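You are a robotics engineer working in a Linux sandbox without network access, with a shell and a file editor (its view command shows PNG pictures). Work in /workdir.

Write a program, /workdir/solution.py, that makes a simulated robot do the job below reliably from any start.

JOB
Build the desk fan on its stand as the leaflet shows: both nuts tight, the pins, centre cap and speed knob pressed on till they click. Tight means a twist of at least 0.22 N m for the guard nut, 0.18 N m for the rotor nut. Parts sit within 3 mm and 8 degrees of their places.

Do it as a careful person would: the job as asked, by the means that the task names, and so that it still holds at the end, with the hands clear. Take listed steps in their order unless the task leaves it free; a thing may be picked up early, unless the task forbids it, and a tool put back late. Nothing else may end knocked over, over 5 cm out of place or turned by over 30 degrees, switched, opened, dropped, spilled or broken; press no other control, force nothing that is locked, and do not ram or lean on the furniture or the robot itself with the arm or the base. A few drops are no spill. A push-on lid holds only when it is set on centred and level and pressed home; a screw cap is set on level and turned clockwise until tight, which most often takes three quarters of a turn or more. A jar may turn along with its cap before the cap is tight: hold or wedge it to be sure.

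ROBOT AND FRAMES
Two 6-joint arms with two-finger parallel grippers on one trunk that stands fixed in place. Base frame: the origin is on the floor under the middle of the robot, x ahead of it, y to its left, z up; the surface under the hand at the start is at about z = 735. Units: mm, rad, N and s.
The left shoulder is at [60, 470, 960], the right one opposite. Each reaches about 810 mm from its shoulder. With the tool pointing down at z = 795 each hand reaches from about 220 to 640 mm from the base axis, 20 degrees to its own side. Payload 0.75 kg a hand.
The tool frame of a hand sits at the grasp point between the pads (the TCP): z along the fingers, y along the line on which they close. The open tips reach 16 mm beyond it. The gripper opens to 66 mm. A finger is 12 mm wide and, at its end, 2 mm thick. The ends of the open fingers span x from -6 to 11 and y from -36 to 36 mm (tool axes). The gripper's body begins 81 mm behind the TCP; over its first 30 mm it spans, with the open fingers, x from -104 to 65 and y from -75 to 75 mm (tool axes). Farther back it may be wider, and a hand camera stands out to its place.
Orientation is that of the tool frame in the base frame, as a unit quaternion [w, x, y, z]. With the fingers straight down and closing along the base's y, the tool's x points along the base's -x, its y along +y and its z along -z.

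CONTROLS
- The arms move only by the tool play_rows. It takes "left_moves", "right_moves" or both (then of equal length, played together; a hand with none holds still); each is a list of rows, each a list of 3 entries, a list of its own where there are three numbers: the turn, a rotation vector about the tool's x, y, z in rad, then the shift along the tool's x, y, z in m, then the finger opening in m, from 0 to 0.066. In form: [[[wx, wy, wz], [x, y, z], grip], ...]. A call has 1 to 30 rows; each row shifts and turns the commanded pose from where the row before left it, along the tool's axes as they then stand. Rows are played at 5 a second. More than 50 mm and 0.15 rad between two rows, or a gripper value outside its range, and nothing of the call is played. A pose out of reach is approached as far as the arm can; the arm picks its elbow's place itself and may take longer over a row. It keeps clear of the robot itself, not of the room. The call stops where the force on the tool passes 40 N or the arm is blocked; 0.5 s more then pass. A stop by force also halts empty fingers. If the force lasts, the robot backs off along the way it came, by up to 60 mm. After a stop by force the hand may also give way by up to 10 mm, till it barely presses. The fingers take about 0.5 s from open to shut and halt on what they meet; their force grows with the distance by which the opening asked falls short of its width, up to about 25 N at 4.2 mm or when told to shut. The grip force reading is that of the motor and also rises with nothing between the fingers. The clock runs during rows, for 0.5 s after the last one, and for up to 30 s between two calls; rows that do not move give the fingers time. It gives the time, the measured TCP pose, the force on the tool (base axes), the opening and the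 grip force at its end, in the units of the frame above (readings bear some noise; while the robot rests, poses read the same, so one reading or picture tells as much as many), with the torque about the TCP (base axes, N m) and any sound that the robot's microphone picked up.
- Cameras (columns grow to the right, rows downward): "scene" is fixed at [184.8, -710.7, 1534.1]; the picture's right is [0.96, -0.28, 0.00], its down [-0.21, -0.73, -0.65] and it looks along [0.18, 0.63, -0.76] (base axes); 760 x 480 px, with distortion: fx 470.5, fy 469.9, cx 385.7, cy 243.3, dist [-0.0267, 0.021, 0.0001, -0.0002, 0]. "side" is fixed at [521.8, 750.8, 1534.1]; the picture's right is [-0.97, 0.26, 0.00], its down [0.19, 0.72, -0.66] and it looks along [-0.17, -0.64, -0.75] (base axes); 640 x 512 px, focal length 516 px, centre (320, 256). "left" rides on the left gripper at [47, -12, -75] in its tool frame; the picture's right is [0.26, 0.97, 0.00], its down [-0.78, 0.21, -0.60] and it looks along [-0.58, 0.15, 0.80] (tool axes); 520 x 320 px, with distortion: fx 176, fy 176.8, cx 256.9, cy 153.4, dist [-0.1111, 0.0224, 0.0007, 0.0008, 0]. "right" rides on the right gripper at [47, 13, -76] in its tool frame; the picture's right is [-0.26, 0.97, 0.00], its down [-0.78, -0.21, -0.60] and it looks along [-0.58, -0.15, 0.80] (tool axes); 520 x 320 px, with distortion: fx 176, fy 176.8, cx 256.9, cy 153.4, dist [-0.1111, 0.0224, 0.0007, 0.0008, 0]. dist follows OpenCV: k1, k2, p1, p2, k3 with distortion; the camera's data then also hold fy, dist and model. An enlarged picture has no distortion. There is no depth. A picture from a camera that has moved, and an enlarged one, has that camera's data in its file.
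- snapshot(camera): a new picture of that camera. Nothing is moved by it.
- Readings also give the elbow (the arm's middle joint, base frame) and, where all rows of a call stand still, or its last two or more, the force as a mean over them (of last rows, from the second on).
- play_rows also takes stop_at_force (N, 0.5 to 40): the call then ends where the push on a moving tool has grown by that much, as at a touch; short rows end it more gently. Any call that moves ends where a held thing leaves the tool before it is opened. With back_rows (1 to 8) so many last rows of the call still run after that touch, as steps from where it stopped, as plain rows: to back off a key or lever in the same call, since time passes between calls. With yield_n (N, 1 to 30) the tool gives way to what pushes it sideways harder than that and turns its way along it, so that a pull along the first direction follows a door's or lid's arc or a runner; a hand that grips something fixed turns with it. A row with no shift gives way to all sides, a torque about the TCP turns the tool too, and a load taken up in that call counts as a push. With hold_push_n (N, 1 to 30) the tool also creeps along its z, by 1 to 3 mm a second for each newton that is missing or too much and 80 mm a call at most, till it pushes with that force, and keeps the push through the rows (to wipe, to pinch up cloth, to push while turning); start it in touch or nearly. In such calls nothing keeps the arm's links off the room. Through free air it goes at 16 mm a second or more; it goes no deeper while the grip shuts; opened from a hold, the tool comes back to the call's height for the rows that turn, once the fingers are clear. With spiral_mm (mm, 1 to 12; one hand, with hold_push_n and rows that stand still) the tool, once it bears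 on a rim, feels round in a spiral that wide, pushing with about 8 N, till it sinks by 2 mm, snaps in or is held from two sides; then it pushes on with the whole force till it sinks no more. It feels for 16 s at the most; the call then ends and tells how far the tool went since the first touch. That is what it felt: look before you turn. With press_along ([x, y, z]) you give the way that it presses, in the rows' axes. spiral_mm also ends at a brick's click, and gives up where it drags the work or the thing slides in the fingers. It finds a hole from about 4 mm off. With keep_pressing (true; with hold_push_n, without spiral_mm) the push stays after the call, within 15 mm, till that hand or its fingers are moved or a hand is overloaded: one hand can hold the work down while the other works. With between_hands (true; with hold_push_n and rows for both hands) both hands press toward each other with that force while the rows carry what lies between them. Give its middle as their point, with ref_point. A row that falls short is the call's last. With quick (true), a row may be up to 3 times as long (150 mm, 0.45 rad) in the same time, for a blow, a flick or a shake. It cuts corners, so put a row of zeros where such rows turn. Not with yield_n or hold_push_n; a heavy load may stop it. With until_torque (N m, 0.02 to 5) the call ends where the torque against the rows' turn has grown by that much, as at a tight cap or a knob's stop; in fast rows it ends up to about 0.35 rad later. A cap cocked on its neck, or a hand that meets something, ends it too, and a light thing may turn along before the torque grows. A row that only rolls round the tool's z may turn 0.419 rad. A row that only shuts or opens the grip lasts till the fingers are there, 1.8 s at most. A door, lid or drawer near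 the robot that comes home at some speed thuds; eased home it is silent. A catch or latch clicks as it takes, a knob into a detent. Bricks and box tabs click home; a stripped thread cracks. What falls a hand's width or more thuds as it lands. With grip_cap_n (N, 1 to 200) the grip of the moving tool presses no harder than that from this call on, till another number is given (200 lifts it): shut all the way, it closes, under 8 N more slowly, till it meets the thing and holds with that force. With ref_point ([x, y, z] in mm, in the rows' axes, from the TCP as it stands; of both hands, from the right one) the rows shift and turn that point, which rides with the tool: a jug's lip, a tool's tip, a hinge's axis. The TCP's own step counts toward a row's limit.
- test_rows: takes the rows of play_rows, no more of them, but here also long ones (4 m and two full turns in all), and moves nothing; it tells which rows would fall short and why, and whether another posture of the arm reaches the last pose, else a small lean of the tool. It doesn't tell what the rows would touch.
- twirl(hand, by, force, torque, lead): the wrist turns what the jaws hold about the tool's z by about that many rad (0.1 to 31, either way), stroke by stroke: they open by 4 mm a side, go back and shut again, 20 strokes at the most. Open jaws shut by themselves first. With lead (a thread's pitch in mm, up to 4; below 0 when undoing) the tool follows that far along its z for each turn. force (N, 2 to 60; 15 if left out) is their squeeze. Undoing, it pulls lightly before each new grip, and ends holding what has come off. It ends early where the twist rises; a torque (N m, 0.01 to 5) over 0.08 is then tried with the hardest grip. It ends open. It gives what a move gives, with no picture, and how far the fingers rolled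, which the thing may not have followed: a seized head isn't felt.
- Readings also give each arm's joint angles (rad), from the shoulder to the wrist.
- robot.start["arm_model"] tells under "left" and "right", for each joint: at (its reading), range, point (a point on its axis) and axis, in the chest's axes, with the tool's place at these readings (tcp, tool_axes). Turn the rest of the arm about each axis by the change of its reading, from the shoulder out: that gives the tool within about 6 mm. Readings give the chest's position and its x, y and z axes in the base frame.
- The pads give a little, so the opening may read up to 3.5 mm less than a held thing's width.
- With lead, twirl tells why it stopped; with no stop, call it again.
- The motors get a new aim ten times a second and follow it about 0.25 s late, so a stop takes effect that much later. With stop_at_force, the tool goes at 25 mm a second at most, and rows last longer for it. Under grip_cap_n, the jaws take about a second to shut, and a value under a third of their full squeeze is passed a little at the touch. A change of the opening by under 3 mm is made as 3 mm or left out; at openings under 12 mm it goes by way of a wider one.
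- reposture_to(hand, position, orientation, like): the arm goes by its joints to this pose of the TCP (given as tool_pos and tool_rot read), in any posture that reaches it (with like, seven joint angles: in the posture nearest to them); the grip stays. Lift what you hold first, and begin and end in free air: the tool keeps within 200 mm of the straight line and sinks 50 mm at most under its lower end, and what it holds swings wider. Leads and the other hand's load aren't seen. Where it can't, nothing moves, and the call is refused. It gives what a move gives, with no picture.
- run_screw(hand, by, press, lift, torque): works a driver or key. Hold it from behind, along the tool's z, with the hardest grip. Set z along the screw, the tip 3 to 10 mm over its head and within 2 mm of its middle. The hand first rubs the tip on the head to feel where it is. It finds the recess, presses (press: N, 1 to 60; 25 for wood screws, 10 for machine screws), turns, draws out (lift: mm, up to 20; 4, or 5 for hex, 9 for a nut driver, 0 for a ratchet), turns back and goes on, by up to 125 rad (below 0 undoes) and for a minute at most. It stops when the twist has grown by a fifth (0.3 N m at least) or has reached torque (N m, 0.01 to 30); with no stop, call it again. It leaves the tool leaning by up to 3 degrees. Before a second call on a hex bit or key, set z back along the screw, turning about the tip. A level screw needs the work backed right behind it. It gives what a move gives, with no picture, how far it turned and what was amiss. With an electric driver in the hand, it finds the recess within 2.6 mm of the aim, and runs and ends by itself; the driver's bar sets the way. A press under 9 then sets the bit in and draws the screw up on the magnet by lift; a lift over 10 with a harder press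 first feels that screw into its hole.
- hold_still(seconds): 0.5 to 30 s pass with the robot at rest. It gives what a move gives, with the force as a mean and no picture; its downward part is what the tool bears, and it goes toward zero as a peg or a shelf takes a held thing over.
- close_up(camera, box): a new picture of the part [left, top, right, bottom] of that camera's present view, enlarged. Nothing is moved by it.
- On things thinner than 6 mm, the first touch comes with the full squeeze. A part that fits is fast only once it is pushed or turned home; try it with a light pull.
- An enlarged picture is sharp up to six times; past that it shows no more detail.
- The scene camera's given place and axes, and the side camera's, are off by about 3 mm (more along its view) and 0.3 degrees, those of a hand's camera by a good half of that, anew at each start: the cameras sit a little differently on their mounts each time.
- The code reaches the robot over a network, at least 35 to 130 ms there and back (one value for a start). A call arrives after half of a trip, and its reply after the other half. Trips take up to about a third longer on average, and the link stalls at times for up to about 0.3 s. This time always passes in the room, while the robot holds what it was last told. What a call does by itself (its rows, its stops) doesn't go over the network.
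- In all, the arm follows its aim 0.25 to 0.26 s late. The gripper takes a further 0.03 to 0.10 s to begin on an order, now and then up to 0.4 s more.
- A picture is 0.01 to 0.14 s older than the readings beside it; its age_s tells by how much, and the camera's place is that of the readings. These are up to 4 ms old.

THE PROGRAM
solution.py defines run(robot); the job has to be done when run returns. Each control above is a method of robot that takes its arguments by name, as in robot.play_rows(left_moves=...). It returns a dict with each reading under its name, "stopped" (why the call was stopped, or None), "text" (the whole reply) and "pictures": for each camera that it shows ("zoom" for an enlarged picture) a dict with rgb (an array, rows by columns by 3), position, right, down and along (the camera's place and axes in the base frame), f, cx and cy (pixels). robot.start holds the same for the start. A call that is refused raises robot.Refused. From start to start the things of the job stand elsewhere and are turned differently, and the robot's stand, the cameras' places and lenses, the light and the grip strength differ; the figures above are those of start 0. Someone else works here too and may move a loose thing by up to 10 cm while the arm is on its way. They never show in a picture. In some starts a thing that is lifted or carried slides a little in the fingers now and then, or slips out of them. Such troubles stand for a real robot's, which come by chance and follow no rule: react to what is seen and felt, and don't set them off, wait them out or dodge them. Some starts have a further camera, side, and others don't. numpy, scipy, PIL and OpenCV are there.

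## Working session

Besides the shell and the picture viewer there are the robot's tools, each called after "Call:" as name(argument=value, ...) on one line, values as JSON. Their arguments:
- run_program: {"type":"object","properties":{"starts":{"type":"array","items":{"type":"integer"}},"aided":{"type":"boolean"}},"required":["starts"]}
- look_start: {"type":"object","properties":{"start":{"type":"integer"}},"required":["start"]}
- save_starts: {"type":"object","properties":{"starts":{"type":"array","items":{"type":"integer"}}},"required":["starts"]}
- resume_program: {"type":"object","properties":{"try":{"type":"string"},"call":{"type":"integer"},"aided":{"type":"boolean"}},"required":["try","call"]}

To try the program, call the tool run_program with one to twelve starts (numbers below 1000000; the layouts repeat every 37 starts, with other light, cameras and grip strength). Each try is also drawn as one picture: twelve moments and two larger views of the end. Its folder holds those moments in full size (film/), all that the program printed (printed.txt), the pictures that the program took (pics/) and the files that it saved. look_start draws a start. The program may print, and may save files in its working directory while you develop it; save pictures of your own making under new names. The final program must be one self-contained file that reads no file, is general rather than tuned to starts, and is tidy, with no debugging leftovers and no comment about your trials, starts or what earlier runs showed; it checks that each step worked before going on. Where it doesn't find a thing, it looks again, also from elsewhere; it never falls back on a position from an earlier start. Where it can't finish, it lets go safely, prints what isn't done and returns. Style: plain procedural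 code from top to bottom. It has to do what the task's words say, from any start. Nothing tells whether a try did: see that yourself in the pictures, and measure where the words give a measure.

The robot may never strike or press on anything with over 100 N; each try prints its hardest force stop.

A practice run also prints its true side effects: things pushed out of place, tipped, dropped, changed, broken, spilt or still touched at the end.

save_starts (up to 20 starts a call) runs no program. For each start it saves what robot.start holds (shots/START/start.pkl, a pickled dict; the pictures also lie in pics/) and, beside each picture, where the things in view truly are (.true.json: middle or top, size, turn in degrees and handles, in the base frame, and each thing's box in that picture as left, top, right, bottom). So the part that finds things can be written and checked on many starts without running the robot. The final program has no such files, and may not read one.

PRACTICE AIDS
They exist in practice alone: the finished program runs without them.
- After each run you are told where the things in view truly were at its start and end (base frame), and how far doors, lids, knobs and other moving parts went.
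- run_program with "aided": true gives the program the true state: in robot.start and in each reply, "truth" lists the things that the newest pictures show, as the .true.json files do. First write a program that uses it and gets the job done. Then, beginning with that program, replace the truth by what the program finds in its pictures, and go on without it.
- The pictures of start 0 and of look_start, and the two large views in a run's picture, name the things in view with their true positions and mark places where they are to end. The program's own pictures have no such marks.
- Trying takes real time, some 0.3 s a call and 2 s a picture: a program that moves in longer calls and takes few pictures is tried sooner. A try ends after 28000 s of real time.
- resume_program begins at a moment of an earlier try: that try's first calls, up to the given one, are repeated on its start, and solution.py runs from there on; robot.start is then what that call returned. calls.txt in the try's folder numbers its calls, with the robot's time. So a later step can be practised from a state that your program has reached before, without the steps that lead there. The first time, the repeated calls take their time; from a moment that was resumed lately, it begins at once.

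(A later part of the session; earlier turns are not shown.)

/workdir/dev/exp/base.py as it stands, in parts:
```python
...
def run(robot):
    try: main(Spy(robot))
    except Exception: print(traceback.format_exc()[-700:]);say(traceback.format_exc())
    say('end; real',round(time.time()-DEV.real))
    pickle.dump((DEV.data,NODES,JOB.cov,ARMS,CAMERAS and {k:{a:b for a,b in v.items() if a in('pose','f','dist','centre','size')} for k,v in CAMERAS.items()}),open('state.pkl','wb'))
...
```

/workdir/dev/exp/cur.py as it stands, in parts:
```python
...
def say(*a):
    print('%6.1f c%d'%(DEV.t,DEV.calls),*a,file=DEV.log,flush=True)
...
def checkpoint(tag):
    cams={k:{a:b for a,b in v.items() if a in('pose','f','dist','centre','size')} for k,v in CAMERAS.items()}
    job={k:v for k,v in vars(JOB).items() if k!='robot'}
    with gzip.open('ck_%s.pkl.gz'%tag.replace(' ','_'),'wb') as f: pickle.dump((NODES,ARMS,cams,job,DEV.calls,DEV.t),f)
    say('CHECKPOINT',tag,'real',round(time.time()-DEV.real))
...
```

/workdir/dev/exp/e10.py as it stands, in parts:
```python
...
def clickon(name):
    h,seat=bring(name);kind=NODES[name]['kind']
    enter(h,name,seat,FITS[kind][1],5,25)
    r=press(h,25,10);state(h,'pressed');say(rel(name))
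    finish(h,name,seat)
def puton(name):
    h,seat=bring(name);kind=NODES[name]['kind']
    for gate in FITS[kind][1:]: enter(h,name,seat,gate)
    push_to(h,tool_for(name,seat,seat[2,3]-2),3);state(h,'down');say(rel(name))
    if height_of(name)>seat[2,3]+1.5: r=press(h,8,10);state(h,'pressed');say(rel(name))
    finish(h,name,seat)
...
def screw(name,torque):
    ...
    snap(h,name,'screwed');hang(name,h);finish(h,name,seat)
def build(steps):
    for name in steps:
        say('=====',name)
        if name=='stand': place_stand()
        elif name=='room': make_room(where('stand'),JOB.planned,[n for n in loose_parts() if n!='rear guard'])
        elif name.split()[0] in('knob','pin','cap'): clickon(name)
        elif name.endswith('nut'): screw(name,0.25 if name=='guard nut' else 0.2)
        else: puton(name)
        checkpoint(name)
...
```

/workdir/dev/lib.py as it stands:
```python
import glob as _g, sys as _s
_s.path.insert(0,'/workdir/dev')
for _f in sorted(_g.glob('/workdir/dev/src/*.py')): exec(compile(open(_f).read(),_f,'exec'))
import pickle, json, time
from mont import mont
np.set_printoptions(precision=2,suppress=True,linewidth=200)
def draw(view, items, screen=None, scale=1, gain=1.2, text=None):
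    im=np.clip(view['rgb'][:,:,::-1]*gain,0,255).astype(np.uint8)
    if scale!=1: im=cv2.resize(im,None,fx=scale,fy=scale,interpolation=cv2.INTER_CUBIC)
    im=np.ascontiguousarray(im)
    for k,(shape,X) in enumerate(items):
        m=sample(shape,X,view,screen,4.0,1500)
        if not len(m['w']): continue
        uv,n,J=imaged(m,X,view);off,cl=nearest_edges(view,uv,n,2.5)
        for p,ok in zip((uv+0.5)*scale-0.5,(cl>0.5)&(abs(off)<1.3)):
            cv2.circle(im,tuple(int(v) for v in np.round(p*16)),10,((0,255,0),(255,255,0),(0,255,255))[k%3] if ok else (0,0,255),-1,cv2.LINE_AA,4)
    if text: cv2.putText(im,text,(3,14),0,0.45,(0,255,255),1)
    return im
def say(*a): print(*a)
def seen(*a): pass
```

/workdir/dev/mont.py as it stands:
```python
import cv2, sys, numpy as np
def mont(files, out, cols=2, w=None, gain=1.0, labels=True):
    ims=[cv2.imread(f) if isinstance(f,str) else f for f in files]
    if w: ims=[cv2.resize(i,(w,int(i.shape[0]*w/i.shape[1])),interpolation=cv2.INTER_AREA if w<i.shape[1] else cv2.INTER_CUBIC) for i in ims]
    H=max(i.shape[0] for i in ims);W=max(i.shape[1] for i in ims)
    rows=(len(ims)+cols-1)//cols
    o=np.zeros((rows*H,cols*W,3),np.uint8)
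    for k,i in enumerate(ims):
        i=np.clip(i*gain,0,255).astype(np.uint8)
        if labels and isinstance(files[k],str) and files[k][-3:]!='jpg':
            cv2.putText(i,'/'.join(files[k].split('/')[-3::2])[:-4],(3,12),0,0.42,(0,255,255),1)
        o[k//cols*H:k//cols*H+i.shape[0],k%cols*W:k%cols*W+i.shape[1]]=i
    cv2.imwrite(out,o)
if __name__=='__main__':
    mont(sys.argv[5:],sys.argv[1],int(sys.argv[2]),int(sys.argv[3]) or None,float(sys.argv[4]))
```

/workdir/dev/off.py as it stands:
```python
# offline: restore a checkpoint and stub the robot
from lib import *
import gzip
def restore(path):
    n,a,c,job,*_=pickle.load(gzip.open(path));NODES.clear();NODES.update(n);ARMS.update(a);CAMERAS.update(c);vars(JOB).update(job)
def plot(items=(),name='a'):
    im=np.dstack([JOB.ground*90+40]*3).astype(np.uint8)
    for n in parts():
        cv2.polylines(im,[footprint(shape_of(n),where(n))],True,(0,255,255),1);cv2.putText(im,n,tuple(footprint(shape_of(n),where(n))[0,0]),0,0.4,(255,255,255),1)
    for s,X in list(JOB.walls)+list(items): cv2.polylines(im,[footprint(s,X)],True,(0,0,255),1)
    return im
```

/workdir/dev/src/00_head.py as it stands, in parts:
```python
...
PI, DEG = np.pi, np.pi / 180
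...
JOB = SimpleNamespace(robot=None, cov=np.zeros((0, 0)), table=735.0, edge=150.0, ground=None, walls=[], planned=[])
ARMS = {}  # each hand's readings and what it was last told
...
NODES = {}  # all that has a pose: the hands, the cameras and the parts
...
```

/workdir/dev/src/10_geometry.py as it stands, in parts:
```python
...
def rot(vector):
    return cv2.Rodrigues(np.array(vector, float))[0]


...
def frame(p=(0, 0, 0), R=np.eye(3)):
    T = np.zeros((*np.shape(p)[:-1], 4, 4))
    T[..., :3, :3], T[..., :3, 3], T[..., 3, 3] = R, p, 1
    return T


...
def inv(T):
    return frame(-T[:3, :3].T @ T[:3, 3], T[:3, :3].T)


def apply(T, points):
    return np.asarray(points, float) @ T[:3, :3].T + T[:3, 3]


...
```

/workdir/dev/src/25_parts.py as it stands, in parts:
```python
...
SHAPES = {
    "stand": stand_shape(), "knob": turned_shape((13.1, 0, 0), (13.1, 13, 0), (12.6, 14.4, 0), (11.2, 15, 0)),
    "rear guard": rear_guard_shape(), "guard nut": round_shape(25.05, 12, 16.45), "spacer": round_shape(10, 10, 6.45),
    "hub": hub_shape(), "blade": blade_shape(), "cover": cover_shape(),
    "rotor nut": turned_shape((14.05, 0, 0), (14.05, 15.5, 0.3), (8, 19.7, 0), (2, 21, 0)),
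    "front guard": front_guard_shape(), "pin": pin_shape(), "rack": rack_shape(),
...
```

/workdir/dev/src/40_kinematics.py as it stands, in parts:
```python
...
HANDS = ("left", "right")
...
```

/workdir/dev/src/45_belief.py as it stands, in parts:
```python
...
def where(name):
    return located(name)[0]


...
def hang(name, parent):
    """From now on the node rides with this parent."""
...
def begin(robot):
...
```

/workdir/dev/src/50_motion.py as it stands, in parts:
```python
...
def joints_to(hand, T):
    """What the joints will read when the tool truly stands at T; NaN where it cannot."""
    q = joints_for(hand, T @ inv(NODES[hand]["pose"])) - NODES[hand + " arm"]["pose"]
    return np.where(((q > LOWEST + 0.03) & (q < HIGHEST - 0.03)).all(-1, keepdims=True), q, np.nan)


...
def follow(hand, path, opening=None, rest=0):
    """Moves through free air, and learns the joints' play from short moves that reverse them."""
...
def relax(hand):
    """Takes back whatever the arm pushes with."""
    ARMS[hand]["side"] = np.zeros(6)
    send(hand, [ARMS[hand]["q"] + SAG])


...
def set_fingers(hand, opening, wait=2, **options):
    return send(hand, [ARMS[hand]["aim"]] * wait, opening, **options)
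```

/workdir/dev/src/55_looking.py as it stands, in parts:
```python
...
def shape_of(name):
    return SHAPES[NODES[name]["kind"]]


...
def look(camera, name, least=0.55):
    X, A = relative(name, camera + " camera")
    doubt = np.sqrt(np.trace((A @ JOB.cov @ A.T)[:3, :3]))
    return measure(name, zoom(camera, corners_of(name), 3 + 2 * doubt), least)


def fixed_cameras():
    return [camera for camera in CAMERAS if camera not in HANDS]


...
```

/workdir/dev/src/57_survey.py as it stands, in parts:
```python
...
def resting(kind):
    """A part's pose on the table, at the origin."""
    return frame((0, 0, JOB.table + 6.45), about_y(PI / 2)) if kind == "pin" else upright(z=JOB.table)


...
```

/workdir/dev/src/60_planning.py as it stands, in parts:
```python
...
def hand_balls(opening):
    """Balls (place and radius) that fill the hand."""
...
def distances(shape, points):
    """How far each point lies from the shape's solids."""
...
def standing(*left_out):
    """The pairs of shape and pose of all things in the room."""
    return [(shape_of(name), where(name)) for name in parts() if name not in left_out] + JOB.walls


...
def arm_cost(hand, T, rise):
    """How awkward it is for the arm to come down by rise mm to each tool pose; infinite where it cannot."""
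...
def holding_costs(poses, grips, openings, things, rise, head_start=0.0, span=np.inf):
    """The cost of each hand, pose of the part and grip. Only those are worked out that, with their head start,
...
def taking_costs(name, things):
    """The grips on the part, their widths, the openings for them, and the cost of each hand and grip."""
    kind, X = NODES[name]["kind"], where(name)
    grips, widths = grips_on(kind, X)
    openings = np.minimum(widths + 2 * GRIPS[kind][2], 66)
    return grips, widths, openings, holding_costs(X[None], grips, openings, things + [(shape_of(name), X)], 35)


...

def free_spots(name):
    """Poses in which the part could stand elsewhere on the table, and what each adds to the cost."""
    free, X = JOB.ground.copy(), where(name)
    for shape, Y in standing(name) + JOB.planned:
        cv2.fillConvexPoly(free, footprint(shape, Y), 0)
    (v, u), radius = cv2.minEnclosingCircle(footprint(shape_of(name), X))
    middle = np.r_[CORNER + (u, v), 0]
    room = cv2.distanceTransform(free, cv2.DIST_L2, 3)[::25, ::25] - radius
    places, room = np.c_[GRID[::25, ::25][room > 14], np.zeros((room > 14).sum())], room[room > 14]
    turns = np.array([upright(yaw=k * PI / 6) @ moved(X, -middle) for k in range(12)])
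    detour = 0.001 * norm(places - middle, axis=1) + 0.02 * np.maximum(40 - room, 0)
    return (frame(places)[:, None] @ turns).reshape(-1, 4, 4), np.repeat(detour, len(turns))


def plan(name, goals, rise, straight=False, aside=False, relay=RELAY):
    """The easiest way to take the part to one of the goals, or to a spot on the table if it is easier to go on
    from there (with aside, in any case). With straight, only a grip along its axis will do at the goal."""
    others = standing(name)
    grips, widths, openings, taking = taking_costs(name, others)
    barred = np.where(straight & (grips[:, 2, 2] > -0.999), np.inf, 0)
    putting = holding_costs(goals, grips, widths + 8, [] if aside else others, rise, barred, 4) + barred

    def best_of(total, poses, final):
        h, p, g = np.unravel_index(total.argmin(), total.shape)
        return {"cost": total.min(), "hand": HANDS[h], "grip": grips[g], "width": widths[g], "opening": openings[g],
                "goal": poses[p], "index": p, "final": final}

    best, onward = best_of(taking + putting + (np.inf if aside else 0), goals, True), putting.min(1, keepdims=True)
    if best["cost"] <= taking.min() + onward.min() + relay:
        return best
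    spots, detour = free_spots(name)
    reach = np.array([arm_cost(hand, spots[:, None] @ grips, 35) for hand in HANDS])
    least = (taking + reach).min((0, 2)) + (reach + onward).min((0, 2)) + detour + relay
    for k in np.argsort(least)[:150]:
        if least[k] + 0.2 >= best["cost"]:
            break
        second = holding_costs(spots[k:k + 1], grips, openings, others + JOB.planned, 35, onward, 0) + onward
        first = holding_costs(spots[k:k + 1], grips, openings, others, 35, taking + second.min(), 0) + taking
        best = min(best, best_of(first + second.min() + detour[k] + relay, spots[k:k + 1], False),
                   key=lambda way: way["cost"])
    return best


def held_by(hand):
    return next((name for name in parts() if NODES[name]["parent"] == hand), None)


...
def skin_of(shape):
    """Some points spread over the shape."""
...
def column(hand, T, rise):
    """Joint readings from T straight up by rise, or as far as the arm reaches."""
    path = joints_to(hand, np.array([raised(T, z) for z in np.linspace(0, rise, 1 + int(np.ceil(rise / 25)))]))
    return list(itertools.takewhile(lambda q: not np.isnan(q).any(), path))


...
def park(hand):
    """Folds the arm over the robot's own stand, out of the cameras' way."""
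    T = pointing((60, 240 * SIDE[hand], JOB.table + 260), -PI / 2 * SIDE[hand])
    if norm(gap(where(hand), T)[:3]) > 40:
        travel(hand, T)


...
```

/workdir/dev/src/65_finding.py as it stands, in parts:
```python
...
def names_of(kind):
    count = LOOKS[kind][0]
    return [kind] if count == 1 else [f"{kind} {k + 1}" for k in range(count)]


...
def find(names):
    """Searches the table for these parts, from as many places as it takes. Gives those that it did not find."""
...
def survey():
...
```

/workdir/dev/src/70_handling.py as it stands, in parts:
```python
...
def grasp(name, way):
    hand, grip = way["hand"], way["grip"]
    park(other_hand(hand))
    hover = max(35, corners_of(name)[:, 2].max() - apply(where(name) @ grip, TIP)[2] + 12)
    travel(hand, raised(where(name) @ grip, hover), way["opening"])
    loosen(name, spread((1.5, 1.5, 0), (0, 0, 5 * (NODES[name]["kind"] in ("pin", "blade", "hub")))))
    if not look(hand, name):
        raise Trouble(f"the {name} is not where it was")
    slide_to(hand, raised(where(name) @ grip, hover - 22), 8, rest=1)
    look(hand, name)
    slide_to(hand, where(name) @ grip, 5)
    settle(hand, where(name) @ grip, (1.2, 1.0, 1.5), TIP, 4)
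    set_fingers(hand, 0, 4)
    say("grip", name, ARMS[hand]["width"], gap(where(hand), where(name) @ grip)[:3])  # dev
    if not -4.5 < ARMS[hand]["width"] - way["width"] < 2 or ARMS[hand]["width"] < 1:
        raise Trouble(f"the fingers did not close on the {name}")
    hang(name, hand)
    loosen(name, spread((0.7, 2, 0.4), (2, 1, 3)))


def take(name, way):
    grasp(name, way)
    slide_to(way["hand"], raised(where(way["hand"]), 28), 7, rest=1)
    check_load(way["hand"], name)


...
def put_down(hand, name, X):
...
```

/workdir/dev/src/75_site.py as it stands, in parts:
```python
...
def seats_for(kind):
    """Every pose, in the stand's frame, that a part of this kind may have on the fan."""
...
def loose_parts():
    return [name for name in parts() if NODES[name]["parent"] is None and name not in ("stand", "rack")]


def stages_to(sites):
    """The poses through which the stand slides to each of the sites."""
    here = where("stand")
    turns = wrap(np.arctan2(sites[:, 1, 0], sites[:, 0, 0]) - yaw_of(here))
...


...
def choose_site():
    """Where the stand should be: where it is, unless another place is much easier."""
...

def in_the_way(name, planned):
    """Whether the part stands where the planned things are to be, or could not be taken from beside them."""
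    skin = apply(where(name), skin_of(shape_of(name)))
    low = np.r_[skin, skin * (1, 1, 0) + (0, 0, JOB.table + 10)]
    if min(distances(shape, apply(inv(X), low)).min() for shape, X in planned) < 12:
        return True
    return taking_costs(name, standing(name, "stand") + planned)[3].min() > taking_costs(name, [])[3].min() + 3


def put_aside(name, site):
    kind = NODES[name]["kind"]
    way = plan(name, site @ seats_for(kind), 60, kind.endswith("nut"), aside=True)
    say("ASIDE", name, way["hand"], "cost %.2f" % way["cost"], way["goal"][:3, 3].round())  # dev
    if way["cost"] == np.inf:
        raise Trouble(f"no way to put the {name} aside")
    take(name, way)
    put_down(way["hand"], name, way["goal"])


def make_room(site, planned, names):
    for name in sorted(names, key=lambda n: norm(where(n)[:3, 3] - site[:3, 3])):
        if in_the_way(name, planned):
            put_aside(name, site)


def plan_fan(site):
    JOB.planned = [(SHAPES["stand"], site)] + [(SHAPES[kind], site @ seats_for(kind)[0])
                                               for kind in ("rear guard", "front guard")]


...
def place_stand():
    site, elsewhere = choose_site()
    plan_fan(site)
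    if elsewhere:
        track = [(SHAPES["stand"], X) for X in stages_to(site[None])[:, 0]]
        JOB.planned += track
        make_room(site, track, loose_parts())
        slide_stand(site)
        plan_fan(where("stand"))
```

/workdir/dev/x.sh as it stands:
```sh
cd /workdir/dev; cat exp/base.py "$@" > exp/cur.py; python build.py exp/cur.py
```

Call:
run_program(starts=[0,7,9], aided=true)

```text
start 0: the program ran to its end; ended at 184 s after 181 calls; force stops 0; side effects: none; picture: runs/019_start0/film.png
truly, at the start (base frame, mm): fan stand middle [450.0, 25.0, 818.0], turned -94.0 degrees; rear guard middle [512.0, 266.0, 757.0], turned -5.0 degrees; brass spacer middle [333.0, 172.0, 740.0], turned -119.0 degrees; rotor hub middle [255.0, 195.0, 744.0], turned -121.0 degrees; fan blade middle [299.0, -197.0, 748.0], turned 170.0 degrees; fan blade middle [242.0, -32.0, 748.0], turned 174.0 degrees; fan blade middle [267.0, -298.0, 748.0], turned 94.0 degrees; fan blade middle [345.0, -300.0, 748.0], turned -135.0 degrees; hub cover middle [338.0, 239.0, 742.0], turned 80.0 degrees; front guard middle [502.0, -240.0, 768.0], turned 81.0 degrees; guard nut middle [270.0, 80.0, 741.0], turned -67.0 degrees; rotor nut middle [401.0, 478.0, 745.0], turned -86.0 degrees; guard pin middle [356.0, -120.0, 742.0], turned -12.0 degrees; guard pin middle [294.0, -439.0, 742.0], turned -80.0 degrees; guard pin middle [223.0, -367.0, 742.0], turned -114.0 degrees; guard pin middle [453.0, -434.0, 742.0], turned -142.0 degrees
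truly, at the end (base frame, mm): fan stand middle [300.0, 39.0, 818.0], turned 163.0 degrees; rear guard middle [491.0, 196.0, 757.0], turned -5.0 degrees; brass spacer middle [333.0, 172.0, 740.0], turned -119.0 degrees; rotor hub middle [255.0, 195.0, 744.0], turned -121.0 degrees; fan blade middle [299.0, -197.0, 748.0], turned 170.0 degrees; fan blade middle [495.0, 437.0, 748.0], turned -96.0 degrees; fan blade middle [267.0, -298.0, 748.0], turned 94.0 degrees; fan blade middle [345.0, -300.0, 748.0], turned -135.0 degrees; hub cover middle [338.0, 239.0, 742.0], turned 80.0 degrees; front guard middle [502.0, -240.0, 768.0], turned 81.0 degrees; guard nut middle [595.0, 410.0, 741.0], turned -6.0 degrees; rotor nut middle [401.0, 478.0, 745.0], turned -86.0 degrees; guard pin middle [374.0, -163.0, 742.0], turned -37.0 degrees; guard pin middle [294.0, -439.0, 742.0], turned -80.0 degrees; guard pin middle [223.0, -367.0, 742.0], turned -114.0 degrees; guard pin middle [453.0, -434.0, 742.0], turned -142.0 degrees
", line 1857, in main
    build(ALL)
    ~~~~~^^^^^
  File "solution.py", line 1852, in build
    else: puton(name)
          ~~~~~^^^^^^
  File "solution.py", line 1810, in puton
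    h,seat=bring(name);kind=NODES[name]['kind']
           ~~~~~^^^^^^
  File "solution.py", line 1717, in bring
    way = fetch(name, fan_for(kind) @ seats, gate - SEATS[kind] + 15, kind.endswith("nut"))
  File "solution.py", line 1505, in fetch
    take(name, way)
    ~~~~^^^^^^^^^^^
  File "solution.py", line 1471, in take
    grasp(name, way)
    ~~~~~^^^^^^^^^^^
  File "solution.py", line 1457, in grasp
    raise Trouble(f"the {name} is not where it was")
<run_path>.Trouble: the rear guard is not where it was

start 7: the program ran to its end; ended at 81 s after 95 calls; force stops 0; side effects: none; picture: runs/019_start7/film.png
truly, at the start (base frame, mm): fan stand middle [574.0, -161.0, 818.0], turned -77.0 degrees; rear guard middle [656.0, 176.0, 757.0], turned 112.0 degrees; brass spacer middle [336.0, -68.0, 740.0], turned 141.0 degrees; rotor hub middle [625.0, -18.0, 744.0], turned 131.0 degrees; fan blade middle [383.0, -149.0, 748.0], turned 56.0 degrees; fan blade middle [456.0, -314.0, 748.0], turned -164.0 degrees; fan blade middle [300.0, -440.0, 748.0], turned 68.0 degrees; fan blade middle [430.0, -425.0, 748.0], turned -85.0 degrees; hub cover middle [342.0, 98.0, 742.0], turned -51.0 degrees; front guard middle [586.0, -459.0, 768.0], turned 2.0 degrees; guard nut middle [260.0, -6.0, 741.0], turned 62.0 degrees; rotor nut middle [516.0, 18.0, 745.0], turned -13.0 degrees; guard pin middle [355.0, -255.0, 742.0], turned -176.0 degrees; guard pin middle [452.0, -486.0, 742.0], turned 11.0 degrees; guard pin middle [374.0, -468.0, 742.0], turned 39.0 degrees; guard pin middle [348.0, -505.0, 742.0], turned 176.0 degrees
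truly, at the end (base frame, mm): fan stand middle [574.0, -161.0, 818.0], turned -77.0 degrees; rear guard middle [656.0, 176.0, 757.0], turned 112.0 degrees; brass spacer middle [371.0, -313.0, 740.0], turned 97.0 degrees; rotor hub middle [625.0, -18.0, 744.0], turned 131.0 degrees; fan blade middle [623.0, -289.0, 748.0], turned 26.0 degrees; fan blade middle [456.0, -314.0, 748.0], turned -164.0 degrees; fan blade middle [300.0, -440.0, 748.0], turned 68.0 degrees; fan blade middle [430.0, -425.0, 748.0], turned -85.0 degrees; hub cover middle [342.0, 98.0, 742.0], turned -51.0 degrees; front guard middle [586.0, -459.0, 768.0], turned 2.0 degrees; guard nut middle [260.0, -6.0, 741.0], turned 62.0 degrees; rotor nut middle [516.0, 18.0, 745.0], turned -13.0 degrees; guard pin middle [355.0, -255.0, 742.0], turned -176.0 degrees; guard pin middle [452.0, -486.0, 742.0], turned 11.0 degrees; guard pin middle [374.0, -468.0, 742.0], turned 39.0 degrees; guard pin middle [348.0, -505.0, 742.0], turned 176.0 degrees
Traceback (most recent call last):
  File "solution.py", line 1775, in run
    try: main(Spy(robot))
         ~~~~^^^^^^^^^^^^
  File "solution.py", line 1857, in main
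    build(ALL)
    ~~~~~^^^^^
  File "solution.py", line 1848, in build
    if name=='stand': place_stand()
                      ~~~~~~~~~~~^^
  File "solution.py", line 1649, in place_stand
    make_room(site, track, loose_parts())
    ~~~~~~~~~^^^^^^^^^^^^^^^^^^^^^^^^^^^^
  File "solution.py", line 1615, in make_room
    put_aside(name, site)
    ~~~~~~~~~^^^^^^^^^^^^
  File "solution.py", line 1607, in put_aside
    raise Trouble(f"no way to put the {name} aside")
<run_path>.Trouble: no way to put the hub aside

start 9: the program ran to its end; ended at 73 s after 92 calls; force stops 0; side effects: df nut is still touched; picture: runs/019_start9/film.png
truly, at the start (base frame, mm): fan stand middle [535.0, 23.0, 818.0], turned -13.0 degrees; rear guard middle [673.0, 284.0, 757.0], turned -176.0 degrees; brass spacer middle [409.0, -67.0, 740.0], turned -65.0 degrees; rotor hub middle [490.0, 313.0, 744.0], turned 31.0 degrees; fan blade middle [385.0, 1.0, 748.0], turned -19.0 degrees; fan blade middle [356.0, -301.0, 748.0], turned -21.0 degrees; fan blade middle [644.0, -409.0, 748.0], turned 1.0 degrees; fan blade middle [437.0, -217.0, 748.0], turned -114.0 degrees; hub cover middle [467.0, 218.0, 742.0], turned 153.0 degrees; front guard middle [599.0, -250.0, 768.0], turned -87.0 degrees; guard nut middle [401.0, 76.0, 741.0], turned 97.0 degrees; rotor nut middle [448.0, 410.0, 745.0], turned 32.0 degrees; guard pin middle [382.0, -121.0, 742.0], turned -51.0 degrees; guard pin middle [440.0, -277.0, 742.0], turned 2.0 degrees; guard pin middle [318.0, -380.0, 742.0], turned 106.0 degrees; guard pin middle [427.0, -332.0, 742.0], turned -113.0 degrees
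truly, at the end (base frame, mm): fan stand middle [535.0, 23.0, 818.0], turned -13.0 degrees; rear guard middle [673.0, 284.0, 757.0], turned -176.0 degrees; brass spacer middle [409.0, -67.0, 740.0], turned -65.0 degrees; rotor hub middle [490.0, 313.0, 744.0], turned 31.0 degrees; fan blade middle [376.0, 334.0, 748.0], turned 71.0 degrees; fan blade middle [356.0, -301.0, 748.0], turned -21.0 degrees; fan blade middle [644.0, -409.0, 748.0], turned 1.0 degrees; fan blade middle [437.0, -217.0, 748.0], turned -114.0 degrees; hub cover middle [467.0, 218.0, 742.0], turned 153.0 degrees; front guard middle [599.0, -250.0, 768.0], turned -87.0 degrees; guard nut middle [401.0, 76.0, 741.0], turned 97.0 degrees; rotor nut middle [448.0, 410.0, 745.0], turned 32.0 degrees; guard pin middle [382.0, -121.0, 742.0], turned -51.0 degrees; guard pin middle [440.0, -277.0, 742.0], turned 2.0 degrees; guard pin middle [318.0, -380.0, 742.0], turned 106.0 degrees; guard pin middle [427.0, -332.0, 742.0], turned -113.0 degrees
ALL)
    ~~~~~^^^^^
  File "solution.py", line 1848, in build
    if name=='stand': place_stand()
                      ~~~~~~~~~~~^^
  File "solution.py", line 1649, in place_stand
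    make_room(site, track, loose_parts())
    ~~~~~~~~~^^^^^^^^^^^^^^^^^^^^^^^^^^^^
  File "solution.py", line 1615, in make_room
    put_aside(name, site)
    ~~~~~~~~~^^^^^^^^^^^^
  File "solution.py", line 1608, in put_aside
    take(name, way)
    ~~~~^^^^^^^^^^^
  File "solution.py", line 1471, in take
    grasp(name, way)
    ~~~~~^^^^^^^^^^^
  File "solution.py", line 1465, in grasp
    raise Trouble(f"the fingers did not close on the {name}")
<run_path>.Trouble: the fingers did not close on the guard nut
```

```bash
cd /workdir; sed -i 's/print(traceback.format_exc()\[-700:\]);say/print(traceback.format_exc().strip().split("\\n")[-1][:150]);say/' dev/exp/base.py; W=330 dev/G 0; grep "photo" $(dev/L 0)/log.txt | tail -8; dev/G 9 "ASIDE guard"; grep " see " $(dev/L 9)/log.txt | tail -3
```

```text
  33.8 c66 SITE [485.89  22.4 ] -94 -> [290.   0.] 165 cost [15.26   inf 15.26] [1.08]
  33.8 c66 ASIDE blade 3 left cost 2.16 [506. 464. 735.]
  51.8 c76 grip blade 3 5.8 [-0.11  1.13 -0.99]
  63.1 c84 ASIDE guard nut left cost 2.16 [600. 411. 735.]
  74.8 c94 grip guard nut 48.4 [-0.53  0.41 -0.31]
  97.8 c109 grip stand 31.0 [0.07 0.77 0.44]
 118.3 c113 slid tip [291.2   7.5 837.7] w 31.0 F [  5.9  -8.3 -10.3] pre [-3.8 -6.4 16.9]
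 122.0 c119 CHECKPOINT stand real 165
 122.0 c119 ===== knob
 122.0 c119 PLAN knob left cost 1.12 True [325. 115. 755.] tilt [0. 0.]
 131.1 c125 grip knob 24.8 [-1.24 -0.23  0.5 ]
 142.6 c144 lined up False knob rel [  -1.02 -111.77   30.66] [ -0.6   0.2 150.1]
 144.1 c145 pushed tip [325.2 113.3 761.7] w 24.8 F [ 1.7 -2.1 10.3] pre [-3.1  3.2 -4.2]
 144.1 c145 knob rel [  -0.36 -111.59   20.87] [ -0.5   0.3 150.2]
 146.7 c146   < play_rows None ['heard: snap']
 146.7 c146 pressed tip [326.5 111.5 755.6] w 24.3 F [-4.5  8.1 29.1] pre [0. 0. 0.]
 146.7 c146 knob rel [  -2.19 -110.29   14.79] [  0.4   0.1 149.6]
 150.0 c155 DONE knob rel [  -0.66 -111.66   17.85] [ -1.7   0.6 147.7]
 150.0 c158 CHECKPOINT knob real 208
 150.0 c158 ===== room
 150.0 c158 ASIDE pin 4 right cost 4.84 [ 375. -164.  741.]
 165.8 c169 grip pin 4 11.3 [-0.8   0.3   0.24]
 174.5 c178 CHECKPOINT room real 232
 174.5 c178 ===== rear guard
 174.5 c178 PLAN rear guard left cost 0.05 True [292.   7. 829.] tilt [0. 0.]
 183.6 c181 Traceback (most recent call last):
         ~~~~^^^^^^^^^^^^
    ~~~~~^^^^^
          ~~~~~^^^^^^
           ~~~~~^^^^^^
    ~~~~^^^^^^^^^^^
    ~~~~~^^^^^^^^^^^
<run_path>.Trouble: the rear guard is not where it was

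 183.6 c181 end; real 239
 150.0 c156   photo 60 scene done
 150.0 c157   photo 61 side done
 150.0 c158   photo 62 left done
  64.0 c83 ASIDE guard nut left cost 1.92 [525. 436. 735.]
  73.1 c92 grip guard nut 45.1 [-0.52  0.21  0.52]
  73.1 c92 Traceback (most recent call last):
         ~~~~^^^^^^^^^^^^
    ~~~~~^^^^^
                      ~~~~~~~~~~~^^
    ~~~~~~~~~^^^^^^^^^^^^^^^^^^^^^^^^^^^^
    ~~~~~~~~~^^^^^^^^^^^^
    ~~~~^^^^^^^^^^^
    ~~~~~^^^^^^^^^^^
<run_path>.Trouble: the fingers did not close on the guard nut

  73.1 c92 end; real 106
  64.0 c83   see 030 left blade 2 m0.77 n407 s4  [-0.5 -0.5  0.9] [-0.6 -0.2 -0.8]
  66.5 c85   see 031 left guard nut m0.96 n303 s1  [-0.1  2.1 -0.4] [-0.1 -0.2  0.1]
  68.0 c87   see 032 left guard nut m0.92 n372 s1  [ 0.  -0.  -0.1] [-0.1 -0.2 -4.3]
```

```bash
cd /workdir; python - <<'E'
from PIL import Image
import glob
im=Image.open('runs/019_start9/film.png');print(im.size);im.crop((0,600,1280,1000)).save('/tmp/a.png')
E
python dev/mont.py view/b.png 3 420 1.0 runs/019_start9/v031.jpg runs/019_start9/v032.jpg runs/019_start0/v060.jpg runs/019_start0/v061.jpg runs/019_start0/v062.jpg runs/019_start0/v055.jpg; python - <<'E'
from PIL import Image
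a=Image.open('/tmp/a.png');b=Image.open('/workdir/view/b.png');c=Image.new('RGB',(1280,a.height+b.height));c.paste(a,(0,0));c.paste(b,(0,a.height));c.save('/workdir/view/a.png')
E
```

```text
(1280, 1000)
```

View /workdir/view/a.png

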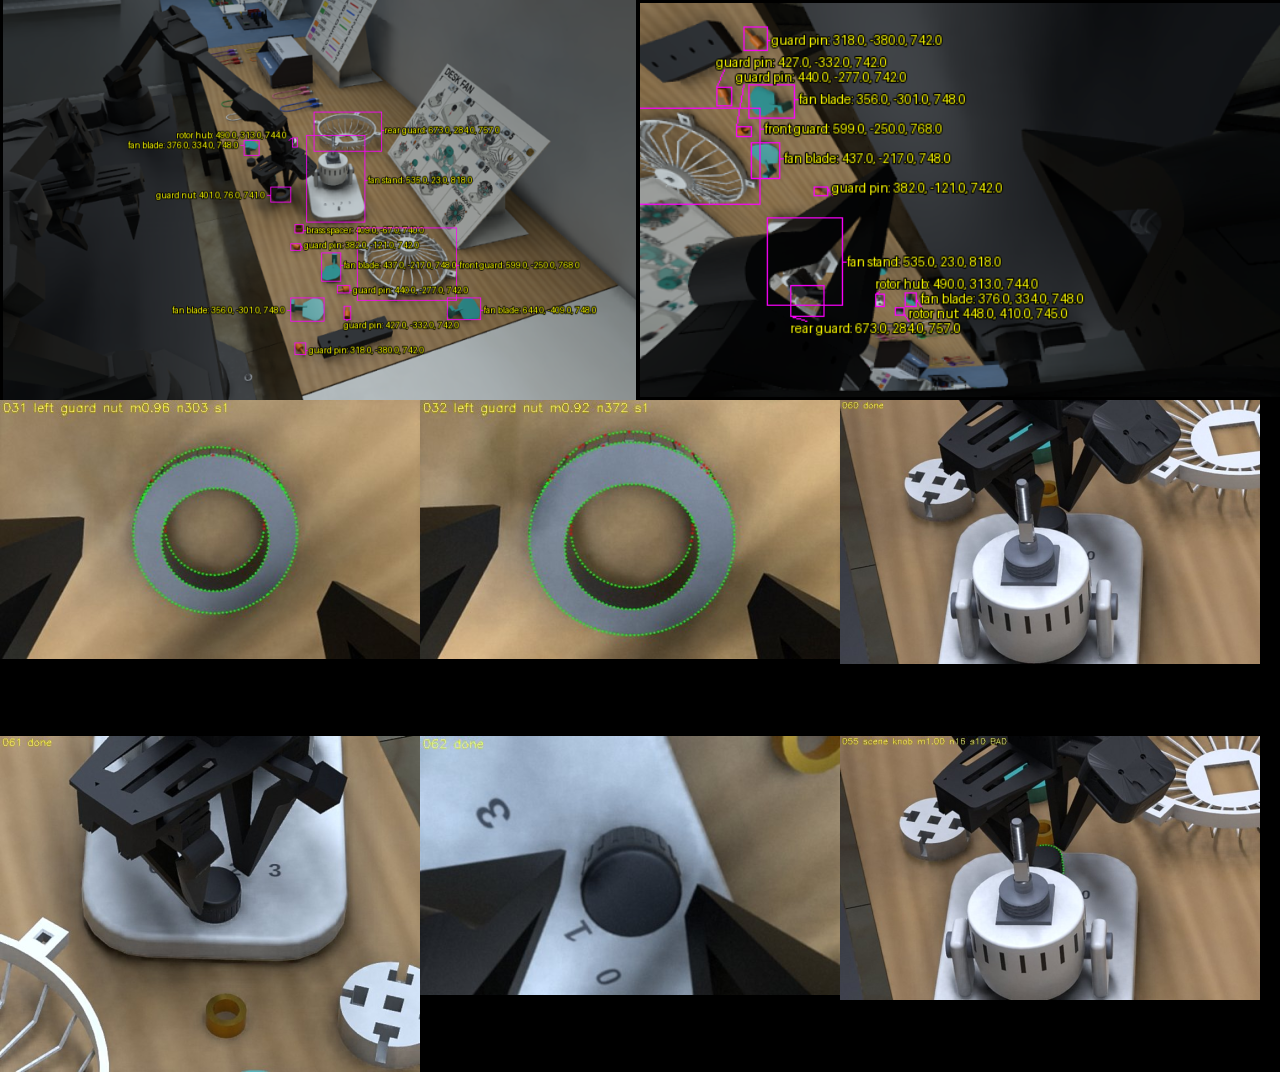

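```bash
cd /workdir; export OMP_NUM_THREADS=1 OPENBLAS_NUM_THREADS=1; cat > /tmp/t.py <<'E'
import sys;sys.path.insert(0,'/workdir/dev')
from off import *
restore('/workdir/runs/019_start7/ck_survey.pkl.gz')
site,e=choose_site();plan_fan(site);track=[(SHAPES["stand"], X) for X in stages_to(site[None])[:, 0]]
cv2.imwrite('/workdir/view/a.png',plot(track)[:,200:1100])
for th in (standing('hub'),standing('hub','stand'),[]):
    g,w,o,c=taking_costs('hub',th);print(c.min(-1).ravel())
for h in HANDS:
    c=arm_cost(h,where('hub')@g,35);k=c.argmin();print(h,c.min(),np.isfinite(c).sum(),np.arccos(-g[k,2,2])/DEG,joints_to(h,where('hub')@g[k]),NODES[h+' arm']['pose']/DEG)
    T=where('hub')@g[k];b=hand_balls(66);b[:,:3]=apply(T,b[:,:3]);print(np.sort(b[:,2]-b[:,3]-735)[:30:3])
t=time.time()
for n in loose_parts(): taking_costs(n,standing(n))
print(time.time()-t)
E
python /tmp/t.py
```

```text
SITE [ 611.64 -154.52] -77 -> [360. -80.] -15 cost [17.46   inf 17.46] [1.08]
[inf inf]
[ inf 2.54]
[ inf 2.54]
left inf 0 0.0 [nan nan nan nan nan nan] [-0.36  0.21 -0.19  0.85 -1.1   0.23]
[ 7.   7.  12.  12.  19.  19.  27.3 27.3 38.  38. ]
right 2.539971198153337 1 47.00000000000001 [ 0.64  1.17  0.84  0.18  0.34 -0.15] [ 0.85 -0.11  0.36 -2.27 -1.66 -1.71]
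[ 6.63  9.36 12.12 12.83 16.31 17.66 21.86 23.32 28.07 28.44]
0.9387285709381104
```

View /workdir/view/a.png

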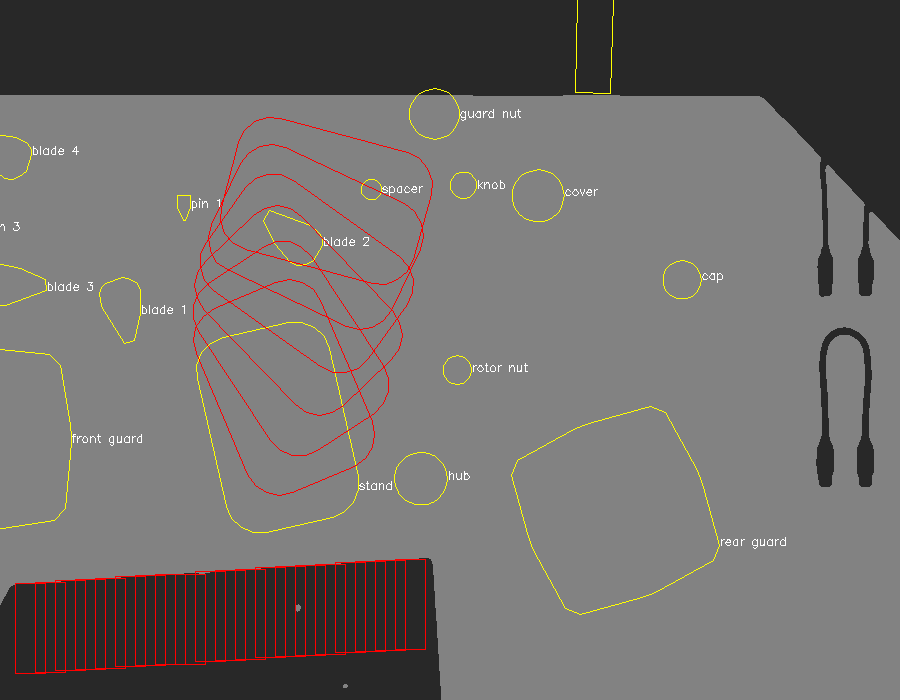

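```bash
cd /workdir/dev/src; python - <<'E'
p='75_site.py';s=open(p).read()
i=s.index("def in_the_way");j=s.index("def plan_fan")
s=s[:i]+'''def in_the_way(name, planned):
    """Whether the part stands where the planned things are to be, or could not be taken from beside the fan."""
    skin = apply(where(name), skin_of(shape_of(name)))
    low = np.r_[skin, skin * (1, 1, 0) + (0, 0, JOB.table + 10)]
    if min(distances(shape, apply(inv(X), low)).min() for shape, X in planned) < 10:
        return True
    later = taking_costs(name, standing(name, "stand") + planned[:3])[3].min()
    return later > taking_costs(name, standing(name))[3].min() + 3


def make_room(names, planned):
    """Puts aside those of the parts that are in the way of the planned things."""
    site = JOB.planned[0][1]
    for name in sorted(names, key=lambda n: norm(where(n)[:3, 3] - site[:3, 3])):
        if in_the_way(name, planned):
            kind = NODES[name]["kind"]
            way = plan(name, site @ seats_for(kind), 60, kind.endswith("nut"), aside=True)
            say("ASIDE", name, way["hand"], "cost %.2f" % way["cost"], way["goal"][:3, 3].round())  # dev
            if way["cost"] < np.inf:
                take(name, way)
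                put_down(way["hand"], name, way["goal"])


'''+s[j:]
s=s.replace('''        track = [(SHAPES["stand"], X) for X in stages_to(site[None])[:, 0]]
        JOB.planned += track
        make_room(site, track, loose_parts())
''','''        JOB.planned += [(SHAPES["stand"], X) for X in stages_to(site[None])[:, 0]]
        make_room(loose_parts(), JOB.planned[:1] * 3 + JOB.planned[3:])
''')
open(p,'w').write(s)
p='70_handling.py';s=open(p).read()
s=s.replace('if not -4.5 < ARMS','if not -7 < ARMS')
open(p,'w').write(s)
E
cat > 90_job.py <<'E'
# ---------------------------------------------------------------- when a step fails

def set_down(hand, name):
    """Puts what the hand holds on the nearest free spot of the table."""
    follow(hand, column(hand, where(hand), 60)[1:] or [ARMS[hand]["q"]], rest=1)
    grip, X = inv(NODES[name]["pose"]), where(name)
    rest = resting(NODES[name]["kind"])
    level = frame((*X[:2, 3], rest[2, 3]), rot(np.cross(X[:3, 2], rest[:3, 2])) @ X[:3, :3])
    spots, detour = free_spots(name, level)
    cost = holding_costs(spots, grip[None], [66], standing(name) + JOB.planned, 35, detour[:, None], 0)
    put_down(hand, name, spots[(cost[HANDS.index(hand), :, 0] + detour).argmin()])


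def free_hands():
    """Sets down what the hands still hold and draws them back."""
    for hand in HANDS:
        name = held_by(hand)
        relax(hand)
        if name and name != "stand" and ARMS[hand]["width"] > 1.5:
            set_down(hand, name)
        else:
            set_fingers(hand, min(ARMS[hand]["width"] + 12, 66), 3)
            if name:
                hang(name, None)
            follow(hand, column(hand, where(hand), 60)[1:] or [ARMS[hand]["q"]], rest=1)
    for hand in HANDS:
        park(hand)


def take_stock():
    """Looks whether the loose parts are where they were, and searches for those that are not."""
    gone = [name for name in loose_parts() if not any(look(camera, name, 0.65) for camera in fixed_cameras())]
    say("GONE", gone)  # dev
    missing = find(gone) if gone else []
    say("MISSING", missing)  # dev


def attempt(step, *what):
    for _ in range(4):
        try:
            return step(*what)
        except Trouble as trouble:
            say("TROUBLE", trouble)  # dev
            last = trouble
            free_hands()
            take_stock()
    raise last


E
python - <<'E'
p='60_planning.py';s=open(p).read()
s=s.replace('''def free_spots(name):
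    """Poses in which the part could stand elsewhere on the table, and what each adds to the cost."""
    free, X = JOB.ground.copy(), where(name)
''','''def free_spots(name, X):
    """Poses in which the part could rest elsewhere on the table as it does at X, and what each adds to the cost."""
    free = JOB.ground.copy()
''').replace("spots, detour = free_spots(name)","spots, detour = free_spots(name, where(name))")
open(p,'w').write(s)
p='../exp/e10.py';s=open(p).read()
i=s.index('def build');s=s[:i]+'''def one(name):
        if name=='stand': place_stand()
        elif name=='room': make_room([n for n in loose_parts() if n!='rear guard'],JOB.planned)
        elif name.split()[0] in('knob','pin','cap'): clickon(name)
        elif name.endswith('nut'): screw(name,0.25 if name=='guard nut' else 0.2)
        else: puton(name)
def build(steps):
    for name in steps:
        say('=====',name);attempt(one,name);checkpoint(name)
ALL=['stand','knob','room','rear guard','guard nut','spacer','hub',*names_of('blade'),'cover','rotor nut','front guard',*names_of('pin'),'cap']
def main(robot):
    begin(robot);say('missing',survey());checkpoint('survey')
    build(ALL)
'''
open(p,'w').write(s)
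E
cd ..; sed -i 's/grep -v "^  File\\|^    .\*("/grep -v "^  File\\|^    .*(\\|^ *[~^]"/' G; ./x.sh exp/e10.py
```

```text
1903 lines
```

Call:
run_program(starts=[0,7,9], aided=true)

```text
start 0: the program ran to its end; ended at 951 s after 1118 calls; force stops 1, the hardest at 40 N; side effects: none; picture: runs/020_start0/film.png
truly, at the start (base frame, mm): fan stand middle [450.0, 25.0, 818.0], turned -94.0 degrees; rear guard middle [512.0, 266.0, 757.0], turned -5.0 degrees; brass spacer middle [333.0, 172.0, 740.0], turned -119.0 degrees; rotor hub middle [255.0, 195.0, 744.0], turned -121.0 degrees; fan blade middle [299.0, -197.0, 748.0], turned 170.0 degrees; fan blade middle [242.0, -32.0, 748.0], turned 174.0 degrees; fan blade middle [267.0, -298.0, 748.0], turned 94.0 degrees; fan blade middle [345.0, -300.0, 748.0], turned -135.0 degrees; hub cover middle [338.0, 239.0, 742.0], turned 80.0 degrees; front guard middle [502.0, -240.0, 768.0], turned 81.0 degrees; guard nut middle [270.0, 80.0, 741.0], turned -67.0 degrees; rotor nut middle [401.0, 478.0, 745.0], turned -86.0 degrees; guard pin middle [356.0, -120.0, 742.0], turned -12.0 degrees; guard pin middle [294.0, -439.0, 742.0], turned -80.0 degrees; guard pin middle [223.0, -367.0, 742.0], turned -114.0 degrees; guard pin middle [453.0, -434.0, 742.0], turned -142.0 degrees
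truly, at the end (base frame, mm): fan stand middle [328.0, -20.0, 818.0], turned 58.0 degrees; rear guard middle [298.0, -2.0, 852.0], turned -124.0 degrees; brass spacer middle [298.0, -2.0, 851.0], turned 155.0 degrees; rotor hub middle [298.0, -1.0, 865.0], turned -125.0 degrees; fan blade middle [264.0, 29.0, 873.0], turned 145.0 degrees; fan blade middle [328.0, 33.0, 873.0], turned 56.0 degrees; fan blade middle [333.0, -31.0, 873.0], turned -34.0 degrees; fan blade middle [268.0, -36.0, 873.0], turned -125.0 degrees; hub cover middle [298.0, -1.0, 881.0], turned 55.0 degrees; front guard middle [298.0, -1.0, 904.0], turned 146.0 degrees; guard nut middle [298.0, -2.0, 839.0], turned -169.0 degrees; rotor nut middle [298.0, -2.0, 899.0], turned 29.0 degrees; guard pin middle [375.0, -167.0, 742.0], turned -71.0 degrees; guard pin middle [294.0, -439.0, 742.0], turned -80.0 degrees; guard pin middle [223.0, -367.0, 742.0], turned -114.0 degrees; guard pin middle [453.0, -434.0, 742.0], turned -142.0 degrees
<run_path>.Trouble: the fingers did not close on the pin 1

start 7: the program ran to its end; ended at 307 s after 321 calls; force stops 1, the hardest at 42 N; side effects: none; picture: runs/020_start7/film.png
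truly, at the start (base frame, mm): fan stand middle [574.0, -161.0, 818.0], turned -77.0 degrees; rear guard middle [656.0, 176.0, 757.0], turned 112.0 degrees; brass spacer middle [336.0, -68.0, 740.0], turned 141.0 degrees; rotor hub middle [625.0, -18.0, 744.0], turned 131.0 degrees; fan blade middle [383.0, -149.0, 748.0], turned 56.0 degrees; fan blade middle [456.0, -314.0, 748.0], turned -164.0 degrees; fan blade middle [300.0, -440.0, 748.0], turned 68.0 degrees; fan blade middle [430.0, -425.0, 748.0], turned -85.0 degrees; hub cover middle [342.0, 98.0, 742.0], turned -51.0 degrees; front guard middle [586.0, -459.0, 768.0], turned 2.0 degrees; guard nut middle [260.0, -6.0, 741.0], turned 62.0 degrees; rotor nut middle [516.0, 18.0, 745.0], turned -13.0 degrees; guard pin middle [355.0, -255.0, 742.0], turned -176.0 degrees; guard pin middle [452.0, -486.0, 742.0], turned 11.0 degrees; guard pin middle [374.0, -468.0, 742.0], turned 39.0 degrees; guard pin middle [348.0, -505.0, 742.0], turned 176.0 degrees
truly, at the end (base frame, mm): fan stand middle [349.0, -118.0, 818.0], turned -10.0 degrees; rear guard middle [356.0, -84.0, 852.0], turned 80.0 degrees; brass spacer middle [371.0, -312.0, 740.0], turned 99.0 degrees; rotor hub middle [523.0, -162.0, 744.0], turned -139.0 degrees; fan blade middle [620.0, -288.0, 748.0], turned 26.0 degrees; fan blade middle [456.0, -314.0, 748.0], turned -164.0 degrees; fan blade middle [300.0, -440.0, 748.0], turned 68.0 degrees; fan blade middle [430.0, -425.0, 748.0], turned -85.0 degrees; hub cover middle [342.0, 98.0, 742.0], turned -51.0 degrees; front guard middle [586.0, -459.0, 768.0], turned 2.0 degrees; guard nut middle [260.0, -6.0, 741.0], turned 62.0 degrees; rotor nut middle [516.0, 18.0, 745.0],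 turned -13.0 degrees; guard pin middle [355.0, -255.0, 742.0], turned -176.0 degrees; guard pin middle [452.0, -486.0, 742.0], turned 11.0 degrees; guard pin middle [374.0, -468.0, 742.0], turned 39.0 degrees; guard pin middle [348.0, -505.0, 742.0], turned 176.0 degrees
<run_path>.Trouble: the guard nut is not where it was

start 9: the program ran to its end; ended at 943 s after 1055 calls; force stops 0; side effects: df rear is still touched; df front is still touched; picture: runs/020_start9/film.png
truly, at the start (base frame, mm): fan stand middle [535.0, 23.0, 818.0], turned -13.0 degrees; rear guard middle [673.0, 284.0, 757.0], turned -176.0 degrees; brass spacer middle [409.0, -67.0, 740.0], turned -65.0 degrees; rotor hub middle [490.0, 313.0, 744.0], turned 31.0 degrees; fan blade middle [385.0, 1.0, 748.0], turned -19.0 degrees; fan blade middle [356.0, -301.0, 748.0], turned -21.0 degrees; fan blade middle [644.0, -409.0, 748.0], turned 1.0 degrees; fan blade middle [437.0, -217.0, 748.0], turned -114.0 degrees; hub cover middle [467.0, 218.0, 742.0], turned 153.0 degrees; front guard middle [599.0, -250.0, 768.0], turned -87.0 degrees; guard nut middle [401.0, 76.0, 741.0], turned 97.0 degrees; rotor nut middle [448.0, 410.0, 745.0], turned 32.0 degrees; guard pin middle [382.0, -121.0, 742.0], turned -51.0 degrees; guard pin middle [440.0, -277.0, 742.0], turned 2.0 degrees; guard pin middle [318.0, -380.0, 742.0], turned 106.0 degrees; guard pin middle [427.0, -332.0, 742.0], turned -113.0 degrees
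truly, at the end (base frame, mm): fan stand middle [291.0, 116.0, 819.0], turned 145.0 degrees; rear guard middle [265.0, 87.0, 846.0], turned -34.0 degrees; brass spacer middle [265.0, 87.0, 845.0], turned -161.0 degrees; rotor hub middle [261.0, 87.0, 859.0], turned -122.0 degrees; fan blade middle [318.0, 88.0, 842.0], turned -53.0 degrees; fan blade middle [256.0, 131.0, 841.0], turned 55.0 degrees; fan blade middle [254.0, 34.0, 821.0], turned -30.0 degrees; fan blade middle [224.0, 82.0, 832.0], turned 139.0 degrees; hub cover middle [257.0, 87.0, 875.0], turned -17.0 degrees; front guard middle [351.0, 57.0, 949.0], turned -9.0 degrees; guard nut middle [267.0, 87.0, 834.0], turned -148.0 degrees; rotor nut middle [252.0, 87.0, 892.0], turned -109.0 degrees; guard pin middle [382.0, -121.0, 742.0], turned -51.0 degrees; guard pin middle [440.0, -277.0, 742.0], turned 2.0 degrees; guard pin middle [318.0, -380.0, 742.0], turned 106.0 degrees; guard pin middle [427.0, -332.0, 742.0], turned -113.0 degrees
<run_path>.Trouble: no clear way for the right arm
```

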